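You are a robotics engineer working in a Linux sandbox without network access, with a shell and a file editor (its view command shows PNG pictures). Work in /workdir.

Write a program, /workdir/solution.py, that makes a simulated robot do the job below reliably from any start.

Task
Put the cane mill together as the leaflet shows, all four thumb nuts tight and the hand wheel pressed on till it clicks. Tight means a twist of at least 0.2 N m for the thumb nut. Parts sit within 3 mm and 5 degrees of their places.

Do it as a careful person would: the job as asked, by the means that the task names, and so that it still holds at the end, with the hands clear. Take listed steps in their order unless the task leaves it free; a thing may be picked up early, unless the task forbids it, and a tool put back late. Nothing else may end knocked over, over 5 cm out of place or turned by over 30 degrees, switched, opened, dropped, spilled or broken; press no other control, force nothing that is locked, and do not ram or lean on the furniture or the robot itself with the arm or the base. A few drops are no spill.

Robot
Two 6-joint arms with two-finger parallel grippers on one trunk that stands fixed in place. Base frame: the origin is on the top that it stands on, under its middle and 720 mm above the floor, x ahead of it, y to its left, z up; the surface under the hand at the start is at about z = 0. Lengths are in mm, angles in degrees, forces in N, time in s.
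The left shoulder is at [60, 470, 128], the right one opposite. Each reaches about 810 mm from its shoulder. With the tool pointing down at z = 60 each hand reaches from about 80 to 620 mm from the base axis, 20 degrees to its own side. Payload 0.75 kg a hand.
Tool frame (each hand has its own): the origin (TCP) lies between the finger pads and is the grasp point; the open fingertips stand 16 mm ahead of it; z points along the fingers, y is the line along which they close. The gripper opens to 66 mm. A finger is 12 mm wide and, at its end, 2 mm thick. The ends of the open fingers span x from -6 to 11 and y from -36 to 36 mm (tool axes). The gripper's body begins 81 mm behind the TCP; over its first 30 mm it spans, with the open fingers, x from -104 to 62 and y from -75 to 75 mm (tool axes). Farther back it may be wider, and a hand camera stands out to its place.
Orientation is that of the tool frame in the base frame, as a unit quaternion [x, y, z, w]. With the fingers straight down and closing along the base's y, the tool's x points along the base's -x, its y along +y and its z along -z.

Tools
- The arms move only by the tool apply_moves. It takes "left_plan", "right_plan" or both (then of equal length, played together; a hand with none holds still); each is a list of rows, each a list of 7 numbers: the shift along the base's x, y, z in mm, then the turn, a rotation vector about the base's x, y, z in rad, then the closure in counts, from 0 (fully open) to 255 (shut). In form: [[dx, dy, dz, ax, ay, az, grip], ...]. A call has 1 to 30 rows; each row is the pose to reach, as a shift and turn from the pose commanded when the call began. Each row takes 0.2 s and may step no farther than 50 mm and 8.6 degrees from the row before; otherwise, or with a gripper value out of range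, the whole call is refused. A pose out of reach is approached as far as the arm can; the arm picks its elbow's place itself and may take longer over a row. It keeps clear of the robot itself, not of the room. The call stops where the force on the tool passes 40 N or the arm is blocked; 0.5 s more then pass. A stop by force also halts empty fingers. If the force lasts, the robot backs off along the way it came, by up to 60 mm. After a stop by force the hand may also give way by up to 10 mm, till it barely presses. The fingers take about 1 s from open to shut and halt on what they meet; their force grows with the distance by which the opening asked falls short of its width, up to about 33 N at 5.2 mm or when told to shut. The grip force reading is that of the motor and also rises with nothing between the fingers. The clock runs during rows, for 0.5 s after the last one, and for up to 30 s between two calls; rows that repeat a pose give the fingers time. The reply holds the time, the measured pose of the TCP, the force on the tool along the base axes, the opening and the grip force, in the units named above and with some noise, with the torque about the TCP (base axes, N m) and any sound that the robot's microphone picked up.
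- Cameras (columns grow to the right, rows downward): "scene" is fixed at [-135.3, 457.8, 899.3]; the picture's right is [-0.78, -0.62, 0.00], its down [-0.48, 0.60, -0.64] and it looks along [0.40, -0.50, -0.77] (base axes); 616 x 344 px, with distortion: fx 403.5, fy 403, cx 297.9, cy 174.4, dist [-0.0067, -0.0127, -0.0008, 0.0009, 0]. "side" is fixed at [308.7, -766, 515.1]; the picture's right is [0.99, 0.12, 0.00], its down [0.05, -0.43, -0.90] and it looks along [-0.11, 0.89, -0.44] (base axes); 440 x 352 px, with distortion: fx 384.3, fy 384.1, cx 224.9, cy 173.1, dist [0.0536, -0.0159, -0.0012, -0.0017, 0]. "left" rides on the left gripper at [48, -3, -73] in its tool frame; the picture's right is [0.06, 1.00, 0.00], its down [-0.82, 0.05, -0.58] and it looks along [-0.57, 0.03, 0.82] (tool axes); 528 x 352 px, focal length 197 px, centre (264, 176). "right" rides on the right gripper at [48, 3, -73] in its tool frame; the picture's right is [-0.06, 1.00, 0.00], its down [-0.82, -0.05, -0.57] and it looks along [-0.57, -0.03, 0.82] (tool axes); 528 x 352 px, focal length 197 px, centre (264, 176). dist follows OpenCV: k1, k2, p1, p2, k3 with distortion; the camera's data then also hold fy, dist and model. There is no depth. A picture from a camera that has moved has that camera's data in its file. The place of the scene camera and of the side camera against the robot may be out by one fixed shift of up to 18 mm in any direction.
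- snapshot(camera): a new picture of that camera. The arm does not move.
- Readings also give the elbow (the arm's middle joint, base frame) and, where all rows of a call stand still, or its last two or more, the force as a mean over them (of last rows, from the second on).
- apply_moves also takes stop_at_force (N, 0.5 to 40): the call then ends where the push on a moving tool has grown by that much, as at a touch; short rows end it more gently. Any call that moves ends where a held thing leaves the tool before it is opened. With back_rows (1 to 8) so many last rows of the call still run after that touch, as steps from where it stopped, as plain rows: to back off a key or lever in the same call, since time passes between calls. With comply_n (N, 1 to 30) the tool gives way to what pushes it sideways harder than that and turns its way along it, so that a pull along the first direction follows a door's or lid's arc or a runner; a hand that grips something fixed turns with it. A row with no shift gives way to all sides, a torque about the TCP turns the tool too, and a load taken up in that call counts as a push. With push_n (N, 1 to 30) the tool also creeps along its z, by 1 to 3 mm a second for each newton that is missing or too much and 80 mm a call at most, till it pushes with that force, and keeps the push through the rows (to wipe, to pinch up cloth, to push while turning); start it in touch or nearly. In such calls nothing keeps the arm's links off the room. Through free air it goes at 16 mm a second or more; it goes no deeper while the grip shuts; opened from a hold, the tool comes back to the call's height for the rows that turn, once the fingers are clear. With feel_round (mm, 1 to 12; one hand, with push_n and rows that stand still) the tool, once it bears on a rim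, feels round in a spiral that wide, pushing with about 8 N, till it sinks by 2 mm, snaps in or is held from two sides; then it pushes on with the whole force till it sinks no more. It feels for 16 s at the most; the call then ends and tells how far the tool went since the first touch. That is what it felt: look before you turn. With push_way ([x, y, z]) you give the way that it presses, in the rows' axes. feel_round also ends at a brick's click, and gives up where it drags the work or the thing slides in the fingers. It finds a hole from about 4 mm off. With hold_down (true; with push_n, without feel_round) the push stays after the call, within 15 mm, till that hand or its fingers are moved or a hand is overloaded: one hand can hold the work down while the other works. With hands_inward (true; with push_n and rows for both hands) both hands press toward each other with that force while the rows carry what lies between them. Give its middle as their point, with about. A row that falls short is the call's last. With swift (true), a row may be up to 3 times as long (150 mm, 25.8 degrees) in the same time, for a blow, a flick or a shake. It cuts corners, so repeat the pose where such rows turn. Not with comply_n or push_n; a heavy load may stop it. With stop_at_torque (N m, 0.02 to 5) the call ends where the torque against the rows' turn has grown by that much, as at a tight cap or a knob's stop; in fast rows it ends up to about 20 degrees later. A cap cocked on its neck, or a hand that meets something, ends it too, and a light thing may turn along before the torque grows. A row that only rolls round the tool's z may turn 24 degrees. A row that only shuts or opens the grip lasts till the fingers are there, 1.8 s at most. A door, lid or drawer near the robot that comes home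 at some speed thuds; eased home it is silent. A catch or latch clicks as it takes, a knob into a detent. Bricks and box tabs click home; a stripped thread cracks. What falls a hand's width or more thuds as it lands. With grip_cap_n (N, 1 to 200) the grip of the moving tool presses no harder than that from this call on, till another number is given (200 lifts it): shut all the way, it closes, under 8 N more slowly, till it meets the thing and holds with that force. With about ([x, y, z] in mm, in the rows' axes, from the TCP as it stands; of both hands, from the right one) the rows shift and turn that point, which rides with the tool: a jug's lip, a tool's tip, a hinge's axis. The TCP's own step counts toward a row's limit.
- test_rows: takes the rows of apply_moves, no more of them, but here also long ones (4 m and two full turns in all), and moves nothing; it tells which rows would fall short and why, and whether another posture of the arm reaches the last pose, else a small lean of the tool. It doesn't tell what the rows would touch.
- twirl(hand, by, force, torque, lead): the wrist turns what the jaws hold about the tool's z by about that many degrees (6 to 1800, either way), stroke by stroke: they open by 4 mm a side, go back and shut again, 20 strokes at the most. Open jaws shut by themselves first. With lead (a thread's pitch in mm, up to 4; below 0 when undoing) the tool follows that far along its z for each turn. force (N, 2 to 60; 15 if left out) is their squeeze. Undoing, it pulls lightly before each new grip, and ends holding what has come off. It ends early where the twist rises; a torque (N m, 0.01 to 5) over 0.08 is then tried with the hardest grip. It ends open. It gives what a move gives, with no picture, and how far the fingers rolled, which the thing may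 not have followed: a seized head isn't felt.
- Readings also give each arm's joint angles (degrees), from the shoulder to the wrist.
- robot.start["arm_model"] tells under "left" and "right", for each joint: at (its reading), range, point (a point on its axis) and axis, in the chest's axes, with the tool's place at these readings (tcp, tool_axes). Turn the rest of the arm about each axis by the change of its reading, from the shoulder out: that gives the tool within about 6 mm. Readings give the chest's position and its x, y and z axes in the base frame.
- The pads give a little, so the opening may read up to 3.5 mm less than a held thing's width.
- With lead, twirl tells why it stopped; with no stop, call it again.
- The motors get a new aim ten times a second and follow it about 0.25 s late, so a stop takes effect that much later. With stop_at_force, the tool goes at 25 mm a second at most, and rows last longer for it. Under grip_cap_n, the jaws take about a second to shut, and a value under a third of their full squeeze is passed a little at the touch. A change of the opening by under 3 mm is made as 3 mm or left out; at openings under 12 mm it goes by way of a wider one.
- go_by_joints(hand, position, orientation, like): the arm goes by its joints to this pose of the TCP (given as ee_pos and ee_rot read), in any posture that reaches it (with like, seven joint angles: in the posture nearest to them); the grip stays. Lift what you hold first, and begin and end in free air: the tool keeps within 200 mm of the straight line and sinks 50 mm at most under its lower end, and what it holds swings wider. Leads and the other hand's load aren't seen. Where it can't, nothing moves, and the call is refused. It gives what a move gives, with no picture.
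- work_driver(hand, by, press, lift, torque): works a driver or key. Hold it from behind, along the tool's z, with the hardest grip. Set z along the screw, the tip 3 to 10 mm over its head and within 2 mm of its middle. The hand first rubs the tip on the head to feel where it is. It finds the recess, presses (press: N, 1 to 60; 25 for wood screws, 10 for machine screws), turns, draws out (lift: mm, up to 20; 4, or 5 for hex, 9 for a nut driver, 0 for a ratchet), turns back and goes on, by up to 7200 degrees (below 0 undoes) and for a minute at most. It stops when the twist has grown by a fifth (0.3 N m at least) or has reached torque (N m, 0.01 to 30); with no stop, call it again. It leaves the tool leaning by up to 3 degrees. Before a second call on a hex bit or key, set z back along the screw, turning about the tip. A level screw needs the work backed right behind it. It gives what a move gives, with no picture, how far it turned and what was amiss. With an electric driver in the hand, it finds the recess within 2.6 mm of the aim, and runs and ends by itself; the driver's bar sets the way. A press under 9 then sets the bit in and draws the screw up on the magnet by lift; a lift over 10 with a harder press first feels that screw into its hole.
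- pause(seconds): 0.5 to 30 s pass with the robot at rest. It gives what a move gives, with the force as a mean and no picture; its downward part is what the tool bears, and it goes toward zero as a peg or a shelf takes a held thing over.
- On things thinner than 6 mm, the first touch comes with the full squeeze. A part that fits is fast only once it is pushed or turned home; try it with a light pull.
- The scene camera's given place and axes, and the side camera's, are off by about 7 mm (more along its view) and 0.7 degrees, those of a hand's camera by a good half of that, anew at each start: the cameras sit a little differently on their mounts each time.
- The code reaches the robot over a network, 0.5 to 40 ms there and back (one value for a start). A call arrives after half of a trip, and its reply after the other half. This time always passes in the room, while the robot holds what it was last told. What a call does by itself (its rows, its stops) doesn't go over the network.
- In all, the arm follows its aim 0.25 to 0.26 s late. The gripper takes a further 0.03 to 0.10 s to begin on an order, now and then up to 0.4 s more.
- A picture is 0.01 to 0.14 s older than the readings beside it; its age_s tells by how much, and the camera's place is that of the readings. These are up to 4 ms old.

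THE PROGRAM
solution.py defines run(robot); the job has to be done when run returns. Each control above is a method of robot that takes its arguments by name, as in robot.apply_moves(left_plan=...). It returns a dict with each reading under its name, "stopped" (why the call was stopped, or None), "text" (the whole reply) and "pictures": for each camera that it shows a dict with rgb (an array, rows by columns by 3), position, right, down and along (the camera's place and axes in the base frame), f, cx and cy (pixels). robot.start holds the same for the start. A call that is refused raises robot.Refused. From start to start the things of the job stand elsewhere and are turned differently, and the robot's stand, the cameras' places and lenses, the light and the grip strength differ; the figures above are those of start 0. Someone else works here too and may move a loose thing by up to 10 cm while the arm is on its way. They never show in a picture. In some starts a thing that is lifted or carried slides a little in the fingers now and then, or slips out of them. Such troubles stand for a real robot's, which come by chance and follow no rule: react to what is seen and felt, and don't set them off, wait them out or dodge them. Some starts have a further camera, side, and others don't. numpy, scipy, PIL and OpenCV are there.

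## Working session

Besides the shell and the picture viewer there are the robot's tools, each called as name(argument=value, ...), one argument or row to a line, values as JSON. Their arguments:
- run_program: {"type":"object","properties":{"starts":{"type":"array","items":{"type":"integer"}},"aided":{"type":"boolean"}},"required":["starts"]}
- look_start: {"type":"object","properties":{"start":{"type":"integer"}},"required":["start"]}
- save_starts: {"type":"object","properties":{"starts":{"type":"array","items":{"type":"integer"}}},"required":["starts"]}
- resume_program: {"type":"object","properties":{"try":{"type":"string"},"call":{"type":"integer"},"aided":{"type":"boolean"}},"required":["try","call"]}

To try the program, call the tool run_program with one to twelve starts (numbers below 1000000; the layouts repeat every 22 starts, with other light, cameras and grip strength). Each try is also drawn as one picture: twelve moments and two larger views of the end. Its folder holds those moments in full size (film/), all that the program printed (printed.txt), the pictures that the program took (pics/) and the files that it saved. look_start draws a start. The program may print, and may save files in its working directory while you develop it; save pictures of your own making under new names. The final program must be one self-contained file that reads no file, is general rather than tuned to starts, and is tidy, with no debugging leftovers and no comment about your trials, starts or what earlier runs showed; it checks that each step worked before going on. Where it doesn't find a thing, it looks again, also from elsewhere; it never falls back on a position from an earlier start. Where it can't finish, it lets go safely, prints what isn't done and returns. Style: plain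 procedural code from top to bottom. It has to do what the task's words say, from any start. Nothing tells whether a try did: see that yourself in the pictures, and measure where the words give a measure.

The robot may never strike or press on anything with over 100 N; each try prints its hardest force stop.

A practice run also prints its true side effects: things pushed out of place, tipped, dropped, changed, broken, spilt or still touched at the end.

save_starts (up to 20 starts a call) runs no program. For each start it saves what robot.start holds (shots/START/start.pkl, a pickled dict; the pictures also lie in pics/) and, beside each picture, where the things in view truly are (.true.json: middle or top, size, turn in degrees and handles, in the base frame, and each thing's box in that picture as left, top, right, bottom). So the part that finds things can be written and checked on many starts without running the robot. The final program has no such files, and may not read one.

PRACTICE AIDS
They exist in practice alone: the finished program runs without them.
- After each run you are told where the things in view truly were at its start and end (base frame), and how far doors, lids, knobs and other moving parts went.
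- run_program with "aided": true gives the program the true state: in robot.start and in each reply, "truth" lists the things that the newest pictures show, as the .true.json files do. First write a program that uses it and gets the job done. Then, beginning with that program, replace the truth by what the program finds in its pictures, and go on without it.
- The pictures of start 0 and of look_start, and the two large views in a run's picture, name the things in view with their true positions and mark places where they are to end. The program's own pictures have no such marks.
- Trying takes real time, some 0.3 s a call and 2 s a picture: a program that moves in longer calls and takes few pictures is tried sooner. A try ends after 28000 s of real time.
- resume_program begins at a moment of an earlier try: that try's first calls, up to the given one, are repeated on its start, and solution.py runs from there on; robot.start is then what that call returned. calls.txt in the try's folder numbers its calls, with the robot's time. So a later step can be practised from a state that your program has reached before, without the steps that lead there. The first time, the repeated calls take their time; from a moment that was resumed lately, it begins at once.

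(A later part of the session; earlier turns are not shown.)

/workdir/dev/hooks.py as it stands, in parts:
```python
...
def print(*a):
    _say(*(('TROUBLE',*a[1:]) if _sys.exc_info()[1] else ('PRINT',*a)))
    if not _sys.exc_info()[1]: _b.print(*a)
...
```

run_program(
  starts=[137,138,139,140,141,142,143,144,145,146],
)

```text
start 137: the program ran to its end; ended at 1591 s after 1137 calls; force stops 0; side effects: none; picture: runs/060_start137/film.png
truly, at the start (base frame, mm): cane mill frame middle [255.0, 32.0, 93.0], turned -89.0 degrees; short roller middle [98.0, 257.0, 35.0], turned 1.0 degrees; long roller middle [172.0, 256.0, 35.0], turned 1.0 degrees; juice pan middle [283.0, 192.0, 24.0], turned -89.0 degrees; nylon block middle [286.0, 322.0, 33.0], turned -89.0 degrees; brass saddle middle [287.0, -120.0, 24.0], turned -89.0 degrees; nylon block middle [287.0, 267.0, 33.0], turned -89.0 degrees; brass saddle middle [152.0, -121.0, 24.0], turned -89.0 degrees; mill cover middle [292.0, -223.0, 23.0], turned -89.0 degrees; thumb nut middle [112.0, 120.0, 20.0], turned -89.0 degrees; thumb nut middle [113.0, 60.0, 20.0], turned -89.0 degrees; thumb nut middle [114.0, 0.0, 20.0], turned -89.0 degrees; thumb nut middle [115.0, -60.0, 20.0], turned -89.0 degrees; hand wheel middle [149.0, -226.0, 41.0], turned -89.0 degrees
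truly, at the end (base frame, mm): cane mill frame middle [255.0, 32.0, 93.0], turned -89.0 degrees; short roller middle [255.0, 37.0, 86.0], turned 1.0 degrees; long roller middle [255.0, 24.0, 128.0], turned 1.0 degrees; juice pan middle [255.0, 32.0, 44.0], turned -89.0 degrees; nylon block middle [254.0, 73.0, 108.0], turned 91.0 degrees; brass saddle middle [255.0, 72.0, 141.0], turned 91.0 degrees; nylon block middle [255.0, -7.0, 108.0], turned 91.0 degrees; brass saddle middle [255.0, -8.0, 141.0], turned 91.0 degrees; mill cover middle [256.0, 31.0, 164.0], turned -89.0 degrees; thumb nut middle [228.0, 72.0, 165.0], turned -47.0 degrees; thumb nut middle [282.0, 72.0, 165.0], turned 23.0 degrees; thumb nut middle [229.0, -8.0, 165.0], turned 149.0 degrees; thumb nut middle [283.0, -8.0, 165.0], turned -109.0 degrees; hand wheel middle [256.0, -57.0, 127.0], turned 1.0 degrees; cane mill board middle [210.0, 31.0, 12.0], turned -89.0 degrees
Trouble: the saddle isn't seen where it should be
The mill is put together.

start 138: the program ran to its end; ended at 1508 s after 1096 calls; force stops 0; side effects: none; picture: runs/060_start138/film.png
truly, at the start (base frame, mm): cane mill frame middle [259.0, 11.0, 93.0], turned -89.0 degrees; short roller middle [101.0, 236.0, 35.0], turned 1.0 degrees; long roller middle [175.0, 236.0, 35.0], turned 1.0 degrees; juice pan middle [286.0, 172.0, 24.0], turned -89.0 degrees; nylon block middle [289.0, 302.0, 33.0], turned -89.0 degrees; brass saddle middle [291.0, -140.0, 24.0], turned -89.0 degrees; nylon block middle [290.0, 247.0, 33.0], turned -89.0 degrees; brass saddle middle [156.0, -142.0, 24.0], turned -89.0 degrees; mill cover middle [295.0, -243.0, 23.0], turned -89.0 degrees; thumb nut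 middle [115.0, 99.0, 20.0], turned -89.0 degrees; thumb nut middle [116.0, 39.0, 20.0], turned -89.0 degrees; thumb nut middle [117.0, -21.0, 20.0], turned -89.0 degrees; thumb nut middle [118.0, -81.0, 20.0], turned -89.0 degrees; hand wheel middle [152.0, -247.0, 41.0], turned -89.0 degrees; cane mill leaflet middle [501.0, 20.0, 333.0], turned -93.0 degrees; cane mill board middle [214.0, 11.0, 12.0], turned -89.0 degrees
truly, at the end (base frame, mm): cane mill frame middle [258.0, 12.0, 93.0], turned -89.0 degrees; short roller middle [259.0, 17.0, 86.0], turned 1.0 degrees; long roller middle [259.0, 3.0, 128.0], turned 1.0 degrees; juice pan middle [258.0, 12.0, 44.0], turned -89.0 degrees; nylon block middle [258.0, 52.0, 108.0], turned 91.0 degrees; brass saddle middle [258.0, 52.0, 141.0], turned 90.0 degrees; nylon block middle [259.0, -28.0, 108.0], turned -89.0 degrees; brass saddle middle [259.0, -29.0, 141.0], turned -89.0 degrees; mill cover middle [258.0, 11.0, 164.0], turned -89.0 degrees; thumb nut middle [231.0, 51.0, 165.0], turned -19.0 degrees; thumb nut middle [285.0, 52.0, 165.0], turned 132.0 degrees; thumb nut middle [232.0, -29.0, 165.0], turned -152.0 degrees; thumb nut middle [286.0, -28.0, 165.0], turned 155.0 degrees; hand wheel middle [260.0, -77.0, 127.0], turned 1.0 degrees; cane mill board middle [214.0, 11.0, 12.0], turned -89.0 degrees
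Trouble: the wheel slipped out of the fingers
The mill is put together.

start 139: the program ran to its end; ended at 1662 s after 1198 calls; force stops 0; side effects: none; picture: runs/060_start139/film.png
truly, at the start (base frame, mm): cane mill frame middle [267.0, -31.0, 93.0], turned -90.0 degrees; short roller middle [111.0, 195.0, 35.0], turned 0.0 degrees; long roller middle [185.0, 194.0, 35.0], turned 0.0 degrees; juice pan middle [296.0, 129.0, 24.0], turned -90.0 degrees; nylon block middle [300.0, 259.0, 33.0], turned -90.0 degrees; brass saddle middle [298.0, -183.0, 24.0], turned -90.0 degrees; nylon block middle [301.0, 204.0, 33.0], turned -90.0 degrees; brass saddle middle [163.0, -184.0, 24.0], turned -90.0 degrees; mill cover middle [301.0, -286.0, 23.0], turned -90.0 degrees; thumb nut middle [124.0, 58.0, 20.0], turned -90.0 degrees; thumb nut middle [125.0, -2.0, 20.0], turned -90.0 degrees; thumb nut middle [125.0, -62.0, 20.0], turned -90.0 degrees; thumb nut middle [125.0, -122.0, 20.0], turned -90.0 degrees; hand wheel middle [158.0, -289.0, 41.0], turned -90.0 degrees; cane mill leaflet middle [499.0, 24.0, 333.0], turned -87.0 degrees; cane mill board middle [222.0, -32.0, 12.0], turned -90.0 degrees
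truly, at the end (base frame, mm): cane mill frame middle [266.0, -32.0, 93.0], turned -90.0 degrees; short roller middle [266.0, -26.0, 86.0], turned 0.0 degrees; long roller middle [266.0, -41.0, 128.0], turned 0.0 degrees; juice pan middle [265.0, -31.0, 44.0], turned -90.0 degrees; nylon block middle [266.0, 9.0, 108.0], turned -90.0 degrees; brass saddle middle [266.0, 8.0, 141.0], turned -90.0 degrees; nylon block middle [266.0, -73.0, 108.0], turned 90.0 degrees; brass saddle middle [266.0, -72.0, 141.0], turned 90.0 degrees; mill cover middle [265.0, -32.0, 164.0], turned 90.0 degrees; thumb nut middle [239.0, 8.0, 165.0], turned -60.0 degrees; thumb nut middle [293.0, 8.0, 165.0], turned 87.0 degrees; thumb nut middle [239.0, -72.0, 165.0], turned 157.0 degrees; thumb nut middle [293.0, -72.0, 165.0], turned 43.0 degrees; hand wheel middle [266.0, -121.0, 127.0], turned 0.0 degrees; cane mill board middle [221.0, -32.0, 12.0], turned -90.0 degrees
Trouble: the nut isn't seen where it should be
Trouble: there is no room for the fingers round the nut
The mill is put together.

start 140: the program ran to its end; ended at 1501 s after 1080 calls; force stops 0; side effects: none; picture: runs/060_start140/film.png
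truly, at the start (base frame, mm): cane mill frame middle [262.0, 16.0, 93.0], turned -86.0 degrees; short roller middle [93.0, 232.0, 35.0], turned 4.0 degrees; long roller middle [167.0, 235.0, 35.0], turned 4.0 degrees; juice pan middle [281.0, 177.0, 24.0], turned -86.0 degrees; nylon block middle [277.0, 307.0, 33.0], turned -86.0 degrees; brass saddle middle [302.0, -134.0, 24.0], turned -86.0 degrees; nylon block middle [281.0, 252.0, 33.0], turned -86.0 degrees; brass saddle middle [168.0, -143.0, 24.0], turned -86.0 degrees; mill cover middle [312.0, -237.0, 23.0], turned -86.0 degrees; thumb nut middle [114.0, 96.0, 20.0], turned -86.0 degrees; thumb nut middle [118.0, 36.0, 20.0], turned -86.0 degrees; thumb nut middle [122.0, -24.0, 20.0], turned -86.0 degrees; thumb nut middle [126.0, -84.0, 20.0], turned -86.0 degrees; hand wheel middle [170.0, -248.0, 41.0], turned -86.0 degrees; cane mill leaflet middle [497.0, 35.0, 333.0], turned -90.0 degrees; cane mill board middle [217.0, 13.0, 12.0], turned -86.0 degrees
truly, at the end (base frame, mm): cane mill frame middle [262.0, 16.0, 93.0], turned -86.0 degrees; short roller middle [261.0, 22.0, 86.0], turned 4.0 degrees; long roller middle [262.0, 7.0, 128.0], turned 4.0 degrees; juice pan middle [262.0, 15.0, 44.0], turned -86.0 degrees; nylon block middle [259.0, 56.0, 108.0], turned -87.0 degrees; brass saddle middle [259.0, 56.0, 141.0], turned -86.0 degrees; nylon block middle [264.0, -23.0, 108.0], turned -86.0 degrees; brass saddle middle [265.0, -25.0, 141.0], turned -86.0 degrees; mill cover middle [261.0, 15.0, 164.0], turned -86.0 degrees; thumb nut middle [232.0, 54.0, 165.0], turned 47.0 degrees; thumb nut middle [286.0, 58.0, 165.0], turned 57.0 degrees; thumb nut middle [238.0, -26.0, 165.0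], turned 12.0 degrees; thumb nut middle [292.0, -22.0, 165.0], turned 120.0 degrees; hand wheel middle [267.0, -73.0, 127.0], turned 4.0 degrees; cane mill board middle [217.0, 13.0, 12.0], turned -86.0 degrees
Trouble: the wheel slipped out of the fingers
The mill is put together.

start 141: the program ran to its end; ended at 1575 s after 1136 calls; force stops 0; side effects: none; picture: runs/060_start141/film.png
truly, at the start (base frame, mm): cane mill frame middle [262.0, -13.0, 93.0], turned -86.0 degrees; short roller middle [93.0, 203.0, 35.0], turned 4.0 degrees; long roller middle [167.0, 206.0, 35.0], turned 4.0 degrees; juice pan middle [282.0, 148.0, 24.0], turned -86.0 degrees; nylon block middle [278.0, 278.0, 33.0], turned -86.0 degrees; brass saddle middle [302.0, -163.0, 24.0], turned -86.0 degrees; nylon block middle [282.0, 224.0, 33.0], turned -86.0 degrees; brass saddle middle [168.0, -172.0, 24.0], turned -86.0 degrees; mill cover middle [312.0, -266.0, 23.0], turned -86.0 degrees; thumb nut middle [115.0, 67.0, 20.0], turned -86.0 degrees; thumb nut middle [119.0, 7.0, 20.0], turned -86.0 degrees; thumb nut middle [123.0, -53.0, 20.0], turned -86.0 degrees; thumb nut middle [127.0, -113.0, 20.0], turned -86.0 degrees; hand wheel middle [170.0, -277.0, 41.0], turned -86.0 degrees; cane mill leaflet middle [492.0, 31.0, 333.0], turned -91.0 degrees; cane mill board middle [217.0, -16.0, 12.0], turned -86.0 degrees
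truly, at the end (base frame, mm): cane mill frame middle [262.0, -13.0, 93.0], turned -86.0 degrees; short roller middle [262.0, -8.0, 86.0], turned 4.0 degrees; long roller middle [263.0, -22.0, 128.0], turned 4.0 degrees; juice pan middle [261.0, -13.0, 44.0], turned -86.0 degrees; nylon block middle [260.0, 27.0, 108.0], turned -86.0 degrees; brass saddle middle [260.0, 27.0, 141.0], turned 94.0 degrees; nylon block middle [265.0, -54.0, 108.0], turned -86.0 degrees; brass saddle middle [265.0, -54.0, 141.0], turned -86.0 degrees; mill cover middle [262.0, -14.0, 164.0], turned 94.0 degrees; thumb nut middle [233.0, 25.0, 165.0], turned -56.0 degrees; thumb nut middle [287.0, 28.0, 165.0], turned 153.0 degrees; thumb nut middle [238.0, -55.0, 165.0], turned -74.0 degrees; thumb nut middle [292.0, -52.0, 165.0], turned 50.0 degrees; hand wheel middle [269.0, -102.0, 128.0], turned 4.0 degrees; cane mill board middle [217.0, -16.0, 12.0], turned -86.0 degrees
Trouble: a pose is out of reach
Trouble: the saddle isn't seen where it should be
Trouble: a pose is out of reach
The mill is put together.

start 142: the program ran to its end; ended at 1544 s after 1135 calls; force stops 0; side effects: none; picture: runs/060_start142/film.png
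truly, at the start (base frame, mm): cane mill frame middle [268.0, 28.0, 93.0], turned -88.0 degrees; short roller middle [104.0, 249.0, 35.0], turned 2.0 degrees; long roller middle [178.0, 250.0, 35.0], turned 2.0 degrees; juice pan middle [291.0, 190.0, 24.0], turned -88.0 degrees; nylon block middle [291.0, 320.0, 33.0], turned -88.0 degrees; brass saddle middle [304.0, -122.0, 24.0], turned -88.0 degrees; nylon block middle [293.0, 265.0, 33.0], turned -88.0 degrees; brass saddle middle [169.0, -128.0, 24.0], turned -88.0 degrees; mill cover middle [311.0, -225.0, 23.0], turned -88.0 degrees; thumb nut middle [122.0, 112.0, 20.0], turned -88.0 degrees; thumb nut middle [125.0, 52.0, 20.0], turned -88.0 degrees; thumb nut middle [127.0, -8.0, 20.0], turned -88.0 degrees; thumb nut middle [130.0, -67.0, 20.0], turned -88.0 degrees; hand wheel middle [168.0, -232.0, 41.0], turned -88.0 degrees; cane mill leaflet middle [510.0, 16.0, 333.0], turned -89.0 degrees; cane mill board middle [223.0, 27.0, 12.0], turned -88.0 degrees
truly, at the end (base frame, mm): cane mill frame middle [268.0, 28.0, 93.0], turned -88.0 degrees; short roller middle [267.0, 32.0, 86.0], turned 2.0 degrees; long roller middle [268.0, 20.0, 128.0], turned 3.0 degrees; juice pan middle [268.0, 29.0, 44.0], turned -88.0 degrees; nylon block middle [265.0, 69.0, 108.0], turned -88.0 degrees; brass saddle middle [265.0, 68.0, 141.0], turned 92.0 degrees; nylon block middle [269.0, -11.0, 108.0], turned -88.0 degrees; brass saddle middle [269.0, -12.0, 141.0], turned 93.0 degrees; mill cover middle [266.0, 28.0, 164.0], turned -88.0 degrees; thumb nut middle [239.0, 67.0, 165.0], turned 19.0 degrees; thumb nut middle [293.0, 69.0, 165.0], turned -15.0 degrees; thumb nut middle [242.0, -13.0, 165.0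], turned -174.0 degrees; thumb nut middle [296.0, -11.0, 165.0], turned 70.0 degrees; hand wheel middle [273.0, -61.0, 129.0], turned 3.0 degrees; cane mill board middle [223.0, 26.0, 12.0], turned -88.0 degrees
The mill is put together.

start 143: the program ran to its end; ended at 1419 s after 1030 calls; force stops 0; side effects: none; picture: runs/060_start143/film.png
truly, at the start (base frame, mm): cane mill frame middle [260.0, 38.0, 93.0], turned -91.0 degrees; short roller middle [107.0, 266.0, 35.0], turned -1.0 degrees; long roller middle [181.0, 264.0, 35.0], turned -1.0 degrees; juice pan middle [291.0, 198.0, 24.0], turned -91.0 degrees; nylon block middle [297.0, 328.0, 33.0], turned -91.0 degrees; brass saddle middle [288.0, -114.0, 24.0], turned -91.0 degrees; nylon block middle [297.0, 273.0, 33.0], turned -91.0 degrees; brass saddle middle [153.0, -113.0, 24.0], turned -91.0 degrees; mill cover middle [290.0, -217.0, 23.0], turned -91.0 degrees; thumb nut middle [118.0, 129.0, 20.0], turned -91.0 degrees; thumb nut middle [118.0, 69.0, 20.0], turned -91.0 degrees; thumb nut middle [117.0, 9.0, 20.0], turned -91.0 degrees; thumb nut middle [117.0, -51.0, 20.0], turned -91.0 degrees; hand wheel middle [147.0, -218.0, 41.0], turned -91.0 degrees; cane mill leaflet middle [493.0, 27.0, 333.0], turned -90.0 degrees; cane mill board middle [215.0, 38.0, 12.0], turned -91.0 degrees
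truly, at the end (base frame, mm): cane mill frame middle [260.0, 39.0, 93.0], turned -91.0 degrees; short roller middle [259.0, 44.0, 86.0], turned -1.0 degrees; long roller middle [260.0, 31.0, 128.0], turned 0.0 degrees; juice pan middle [258.0, 39.0, 44.0], turned -90.0 degrees; nylon block middle [260.0, 79.0, 108.0], turned 89.0 degrees; brass saddle middle [260.0, 79.0, 141.0], turned -91.0 degrees; nylon block middle [259.0, -1.0, 108.0], turned -91.0 degrees; brass saddle middle [259.0, -2.0, 141.0], turned 89.0 degrees; mill cover middle [259.0, 38.0, 164.0], turned -91.0 degrees; thumb nut middle [233.0, 79.0, 165.0], turned 5.0 degrees; thumb nut middle [287.0, 78.0, 165.0], turned 59.0 degrees; thumb nut middle [232.0, -1.0, 165.0], turned -158.0 degrees; thumb nut middle [286.0, -2.0, 165.0], turned -157.0 degrees; hand wheel middle [261.0, -50.0, 128.0], turned 0.0 degrees; cane mill board middle [215.0, 39.0, 12.0], turned -91.0 degrees; cane mill leaflet middle [493.0, 27.0, 333.0], turned -90.0 degrees
The mill is put together.

start 144: the program ran to its end; ended at 1416 s after 1051 calls; force stops 0; side effects: none; picture: runs/060_start144/film.png
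truly, at the start (base frame, mm): cane mill frame middle [259.0, 21.0, 93.0], turned -92.0 degrees; short roller middle [112.0, 254.0, 35.0], turned -2.0 degrees; long roller middle [186.0, 250.0, 35.0], turned -2.0 degrees; juice pan middle [294.0, 180.0, 24.0], turned -92.0 degrees; nylon block middle [304.0, 310.0, 33.0], turned -92.0 degrees; brass saddle middle [284.0, -131.0, 24.0], turned -92.0 degrees; nylon block middle [302.0, 255.0, 33.0], turned -92.0 degrees; brass saddle middle [149.0, -127.0, 24.0], turned -92.0 degrees; mill cover middle [284.0, -234.0, 23.0], turned -92.0 degrees; thumb nut middle [120.0, 116.0, 20.0], turned -92.0 degrees; thumb nut middle [118.0, 56.0, 20.0], turned -92.0 degrees; thumb nut middle [116.0, -4.0, 20.0], turned -92.0 degrees; thumb nut middle [114.0, -64.0, 20.0], turned -92.0 degrees; hand wheel middle [141.0, -231.0, 41.0], turned -92.0 degrees; cane mill leaflet middle [492.0, -7.0, 333.0], turned -90.0 degrees; cane mill board middle [214.0, 23.0, 12.0], turned -92.0 degrees
truly, at the end (base frame, mm): cane mill frame middle [259.0, 22.0, 93.0], turned -92.0 degrees; short roller middle [259.0, 26.0, 86.0], turned -2.0 degrees; long roller middle [259.0, 13.0, 128.0], turned -2.0 degrees; juice pan middle [259.0, 22.0, 44.0], turned -92.0 degrees; nylon block middle [260.0, 62.0, 108.0], turned -93.0 degrees; brass saddle middle [260.0, 62.0, 141.0], turned 87.0 degrees; nylon block middle [258.0, -18.0, 108.0], turned -92.0 degrees; brass saddle middle [257.0, -19.0, 141.0], turned -93.0 degrees; mill cover middle [260.0, 20.0, 164.0], turned -92.0 degrees; thumb nut middle [234.0, 63.0, 165.0], turned 28.0 degrees; thumb nut middle [287.0, 61.0, 165.0], turned 36.0 degrees; thumb nut middle [231.0, -17.0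, 165.0], turned -144.0 degrees; thumb nut middle [285.0, -19.0, 165.0], turned 158.0 degrees; hand wheel middle [258.0, -67.0, 128.0], turned -2.0 degrees; cane mill board middle [214.0, 23.0, 12.0], turned -92.0 degrees
The mill is put together.

start 145: the program ran to its end; ended at 1556 s after 1115 calls; force stops 0; side effects: none; picture: runs/060_start145/film.png
truly, at the start (base frame, mm): cane mill frame middle [275.0, -17.0, 93.0], turned -86.0 degrees; short roller middle [104.0, 198.0, 35.0], turned 4.0 degrees; long roller middle [178.0, 202.0, 35.0], turned 4.0 degrees; juice pan middle [293.0, 144.0, 24.0], turned -86.0 degrees; nylon block middle [289.0, 274.0, 33.0], turned -86.0 degrees; brass saddle middle [316.0, -167.0, 24.0], turned -86.0 degrees; nylon block middle [293.0, 220.0, 33.0], turned -86.0 degrees; brass saddle middle [181.0, -177.0, 24.0], turned -86.0 degrees; mill cover middle [326.0, -269.0, 23.0], turned -86.0 degrees; thumb nut middle [127.0, 62.0, 20.0], turned -86.0 degrees; thumb nut middle [131.0, 2.0, 20.0], turned -86.0 degrees; thumb nut middle [135.0, -58.0, 20.0], turned -86.0 degrees; thumb nut middle [140.0, -117.0, 20.0], turned -86.0 degrees; hand wheel middle [184.0, -281.0, 41.0], turned -86.0 degrees; cane mill leaflet middle [487.0, 44.0, 333.0], turned -90.0 degrees; cane mill board middle [230.0, -21.0, 12.0], turned -86.0 degrees
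truly, at the end (base frame, mm): cane mill frame middle [275.0, -17.0, 93.0], turned -86.0 degrees; short roller middle [274.0, -12.0, 86.0], turned 4.0 degrees; long roller middle [275.0, -25.0, 128.0], turned 4.0 degrees; juice pan middle [275.0, -17.0, 44.0], turned -86.0 degrees; nylon block middle [271.0, 24.0, 108.0], turned -86.0 degrees; brass saddle middle [271.0, 24.0, 141.0], turned -86.0 degrees; nylon block middle [277.0, -57.0, 108.0], turned 94.0 degrees; brass saddle middle [277.0, -57.0, 141.0], turned 94.0 degrees; mill cover middle [275.0, -18.0, 164.0], turned -86.0 degrees; thumb nut middle [245.0, 21.0, 165.0], turned -2.0 degrees; thumb nut middle [299.0, 25.0, 165.0], turned 116.0 degrees; thumb nut middle [251.0, -59.0, 165.0], turned -158.0 degrees; thumb nut middle [304.0, -55.0, 165.0], turned 35.0 degrees; hand wheel middle [279.0, -106.0, 129.0], turned -176.0 degrees; cane mill board middle [230.0, -20.0, 12.0], turned -86.0 degrees; cane mill leaflet middle [487.0, 44.0, 333.0], turned -90.0 degrees
The mill is put together.

start 146: the program ran to its end; ended at 1527 s after 1122 calls; force stops 0; side effects: none; picture: runs/060_start146/film.png
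truly, at the start (base frame, mm): cane mill frame middle [272.0, 26.0, 93.0], turned -87.0 degrees; short roller middle [105.0, 245.0, 35.0], turned 3.0 degrees; long roller middle [179.0, 247.0, 35.0], turned 3.0 degrees; juice pan middle [293.0, 187.0, 24.0], turned -87.0 degrees; nylon block middle [291.0, 317.0, 33.0], turned -87.0 degrees; brass saddle middle [310.0, -124.0, 24.0], turned -87.0 degrees; nylon block middle [294.0, 263.0, 33.0], turned -87.0 degrees; brass saddle middle [175.0, -131.0, 24.0], turned -87.0 degrees; mill cover middle [318.0, -227.0, 23.0], turned -87.0 degrees; thumb nut middle [125.0, 108.0, 20.0], turned -87.0 degrees; thumb nut middle [128.0, 49.0, 20.0], turned -87.0 degrees; thumb nut middle [131.0, -11.0, 20.0], turned -87.0 degrees; thumb nut middle [134.0, -71.0, 20.0], turned -87.0 degrees; hand wheel middle [175.0, -236.0, 41.0], turned -87.0 degrees; cane mill leaflet middle [499.0, 39.0, 333.0], turned -90.0 degrees; cane mill board middle [227.0, 24.0, 12.0], turned -87.0 degrees
truly, at the end (base frame, mm): cane mill frame middle [271.0, 26.0, 93.0], turned -87.0 degrees; short roller middle [271.0, 32.0, 86.0], turned 3.0 degrees; long roller middle [272.0, 18.0, 128.0], turned 3.0 degrees; juice pan middle [270.0, 28.0, 44.0], turned -88.0 degrees; nylon block middle [269.0, 67.0, 108.0], turned -87.0 degrees; brass saddle middle [270.0, 66.0, 141.0], turned -87.0 degrees; nylon block middle [273.0, -13.0, 108.0], turned -87.0 degrees; brass saddle middle [273.0, -14.0, 141.0], turned 93.0 degrees; mill cover middle [272.0, 25.0, 164.0], turned -87.0 degrees; thumb nut middle [243.0, 65.0, 165.0], turned 21.0 degrees; thumb nut middle [296.0, 68.0, 165.0], turned 36.0 degrees; thumb nut middle [246.0, -15.0, 165.0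], turned 176.0 degrees; thumb nut middle [300.0, -12.0, 165.0], turned 32.0 degrees; hand wheel middle [277.0, -63.0, 129.0], turned 3.0 degrees; cane mill board middle [227.0, 24.0, 12.0], turned -87.0 degrees; cane mill leaflet middle [499.0, 39.0, 333.0], turned -90.0 degrees
The mill is put together.
```

```bash
cd /workdir; md5sum solution.py; ls runs/060_start138 | head; head -3 runs/060_start138/calls.txt | cut -c1-250; python3 - <<'E'
import numpy as np
# frame xy+yaw, short, long, pan, blocks, saddles, cover, nuts, wheel (xyz)
R={137:((255,32,-89),(255,37),(255,24),(255,32),(254,73),(255,72),(255,-7),(255,-8),(256,31),(228,72),(282,72),(229,-8),(283,-8),(256,-57,127)),
138:((258,12,-89),(259,17),(259,3),(258,12),(258,52),(258,52),(259,-28),(259,-29),(258,11),(231,51),(285,52),(232,-29),(286,-28),(260,-77,127)),
139:((266,-32,-90),(266,-26),(266,-41),(265,-31),(266,9),(266,8),(266,-73),(266,-72),(265,-32),(239,8),(293,8),(239,-72),(293,-72),(266,-121,127)),
140:((262,16,-86),(261,22),(262,7),(262,15),(259,56),(259,56),(264,-23),(265,-25),(261,15),(232,54),(286,58),(238,-26),(292,-22),(267,-73,127)),
141:((262,-13,-86),(262,-8),(263,-22),(261,-13),(260,27),(260,27),(265,-54),(265,-54),(262,-14),(233,25),(287,28),(238,-55),(292,-52),(269,-102,128)),
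142:((268,28,-88),(267,32),(268,20),(268,29),(265,69),(265,68),(269,-11),(269,-12),(266,28),(239,67),(293,69),(242,-13),(296,-11),(273,-61,129)),
143:((260,39,-91),(259,44),(260,31),(258,39),(260,79),(260,79),(259,-1),(259,-2),(259,38),(233,79),(287,78),(232,-1),(286,-2),(261,-50,128)),
144:((259,22,-92),(259,26),(259,13),(259,22),(260,62),(260,62),(258,-18),(257,-19),(260,20),(234,63),(287,61),(231,-17),(285,-19),(258,-67,128)),
145:((275,-17,-86),(274,-12),(275,-25),(275,-17),(271,24),(271,24),(277,-57),(277,-57),(275,-18),(245,21),(299,25),(251,-59),(304,-55),(279,-106,129)),
146:((271,26,-87),(271,32),(272,18),(270,28),(269,67),(270,66),(273,-13),(273,-14),(272,25),(243,65),(296,68),(246,-15),(300,-12),(277,-63,129))}
N=dict(short=(0,5.35),long=(0,-8.5),pan=(0,0),blockL=(0,40),saddleL=(0,40),blockR=(0,-40),saddleR=(0,-40),cover=(0,0),n1=(-27,40),n2=(27,40),n3=(-27,-40),n4=(27,-40),wheel=(0,-88.8))
for s,(f,*ps) in R.items():
    a=np.radians(f[2]+90); M=np.array([[np.cos(a),np.sin(a)],[-np.sin(a),np.cos(a)]])
    e={k:np.hypot(np.linalg.norm(M@(np.array(p[:2])-f[:2])-n),p[2]-128.4 if len(p)>2 else 0) for (k,n),p in zip(N.items(),ps)}
    k=max(e,key=e.get); print(s,'worst',k,round(e[k],1))
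E
for r in runs/060_*; do echo "$(basename $r): $(grep -oiE 'heard[^|]*|thud|snap|pop|crack' $r/calls.txt | sort | uniq -c | tr '\n' ' ' | cut -c1-150)"; done
```

```text
bfb22dfe2dc999c1c05038b67a85a153  solution.py
calls.txt
film
film.png
pics
printed.txt
solution.py
1 1.0 s apply_moves
2 1.9 s apply_moves
3 4.3 s apply_moves
137 worst wheel 1.5
138 worst wheel 1.5
139 worst wheel 1.4
140 worst wheel 1.9
141 worst n2 1.2
142 worst wheel 2.0
143 worst wheel 2.6
144 worst cover 2.2
145 worst wheel 2.3
146 worst pan 2.2
060_start137:     189 snap 
060_start138:     191 snap 
060_start139:     202 snap 
060_start140:     186 snap 
060_start141:     191 snap 
060_start142:     190 snap 
060_start143:     178 snap 
060_start144:     180 snap 
060_start145:     196 snap 
060_start146:     191 snap 
```

View /workdir/runs/060_start138/film.png

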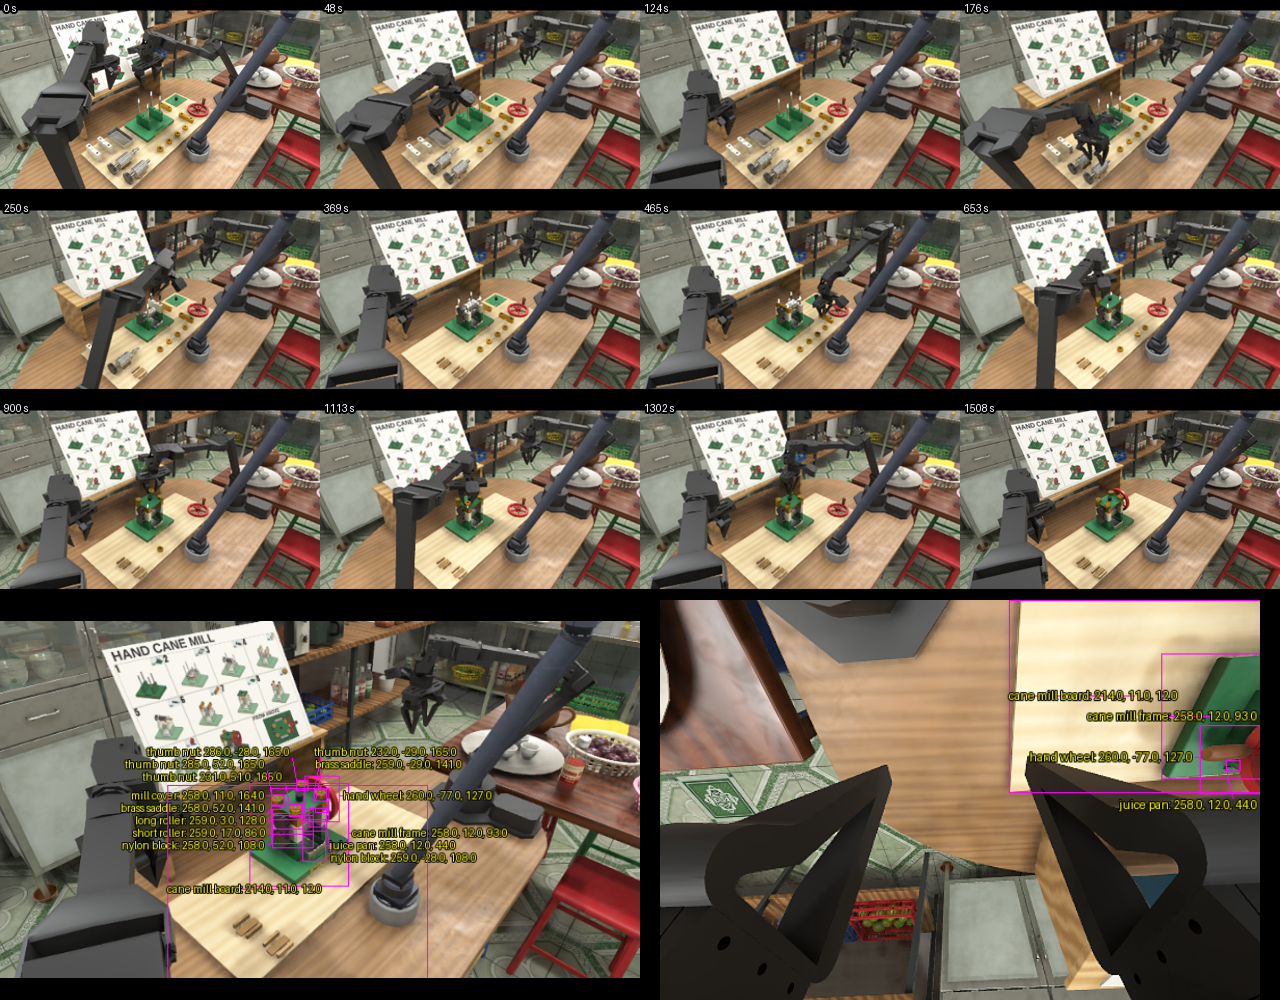

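View /workdir/runs/060_start140/film.png

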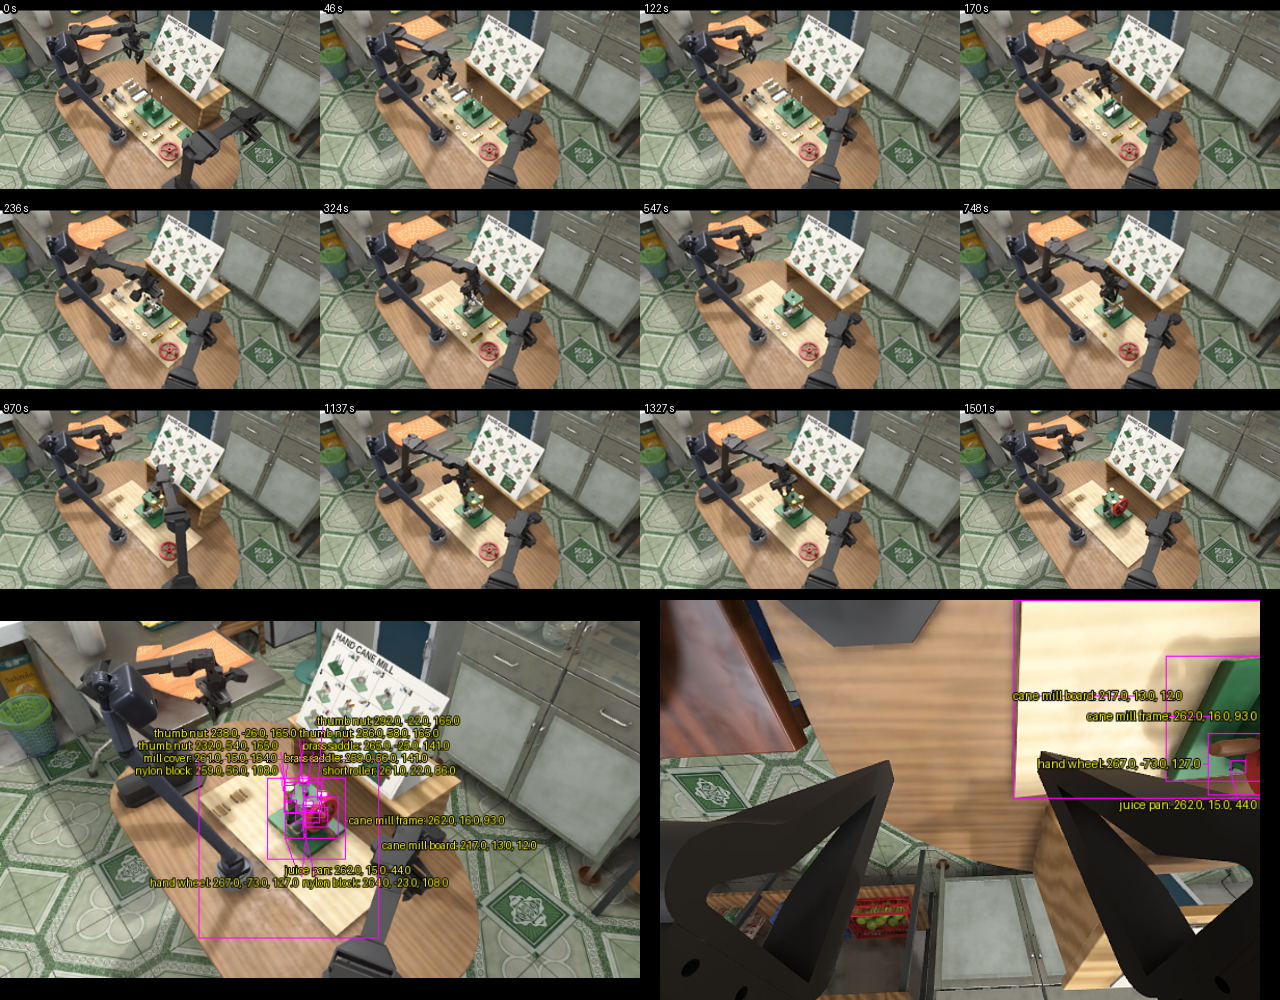

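```bash
cd /workdir; cmp solution.py runs/060_start146/solution.py && echo "final file = tested file"; grep -c "Not done" runs/060_*/printed.txt | tr '\n' ' '; cat runs/060_*/printed.txt | sort | uniq -c
```

```text
final file = tested file
runs/060_start137/printed.txt:0 runs/060_start138/printed.txt:0 runs/060_start139/printed.txt:0 runs/060_start140/printed.txt:0 runs/060_start141/printed.txt:0 runs/060_start142/printed.txt:0 runs/060_start143/printed.txt:0 runs/060_start144/printed.txt:0 runs/060_start145/printed.txt:0 runs/060_start146/printed.txt:0      10 The mill is put together.
      2 Trouble: a pose is out of reach
      1 Trouble: the nut isn't seen where it should be
      2 Trouble: the saddle isn't seen where it should be
      2 Trouble: the wheel slipped out of the fingers
      1 Trouble: there is no room for the fingers round the nut
```

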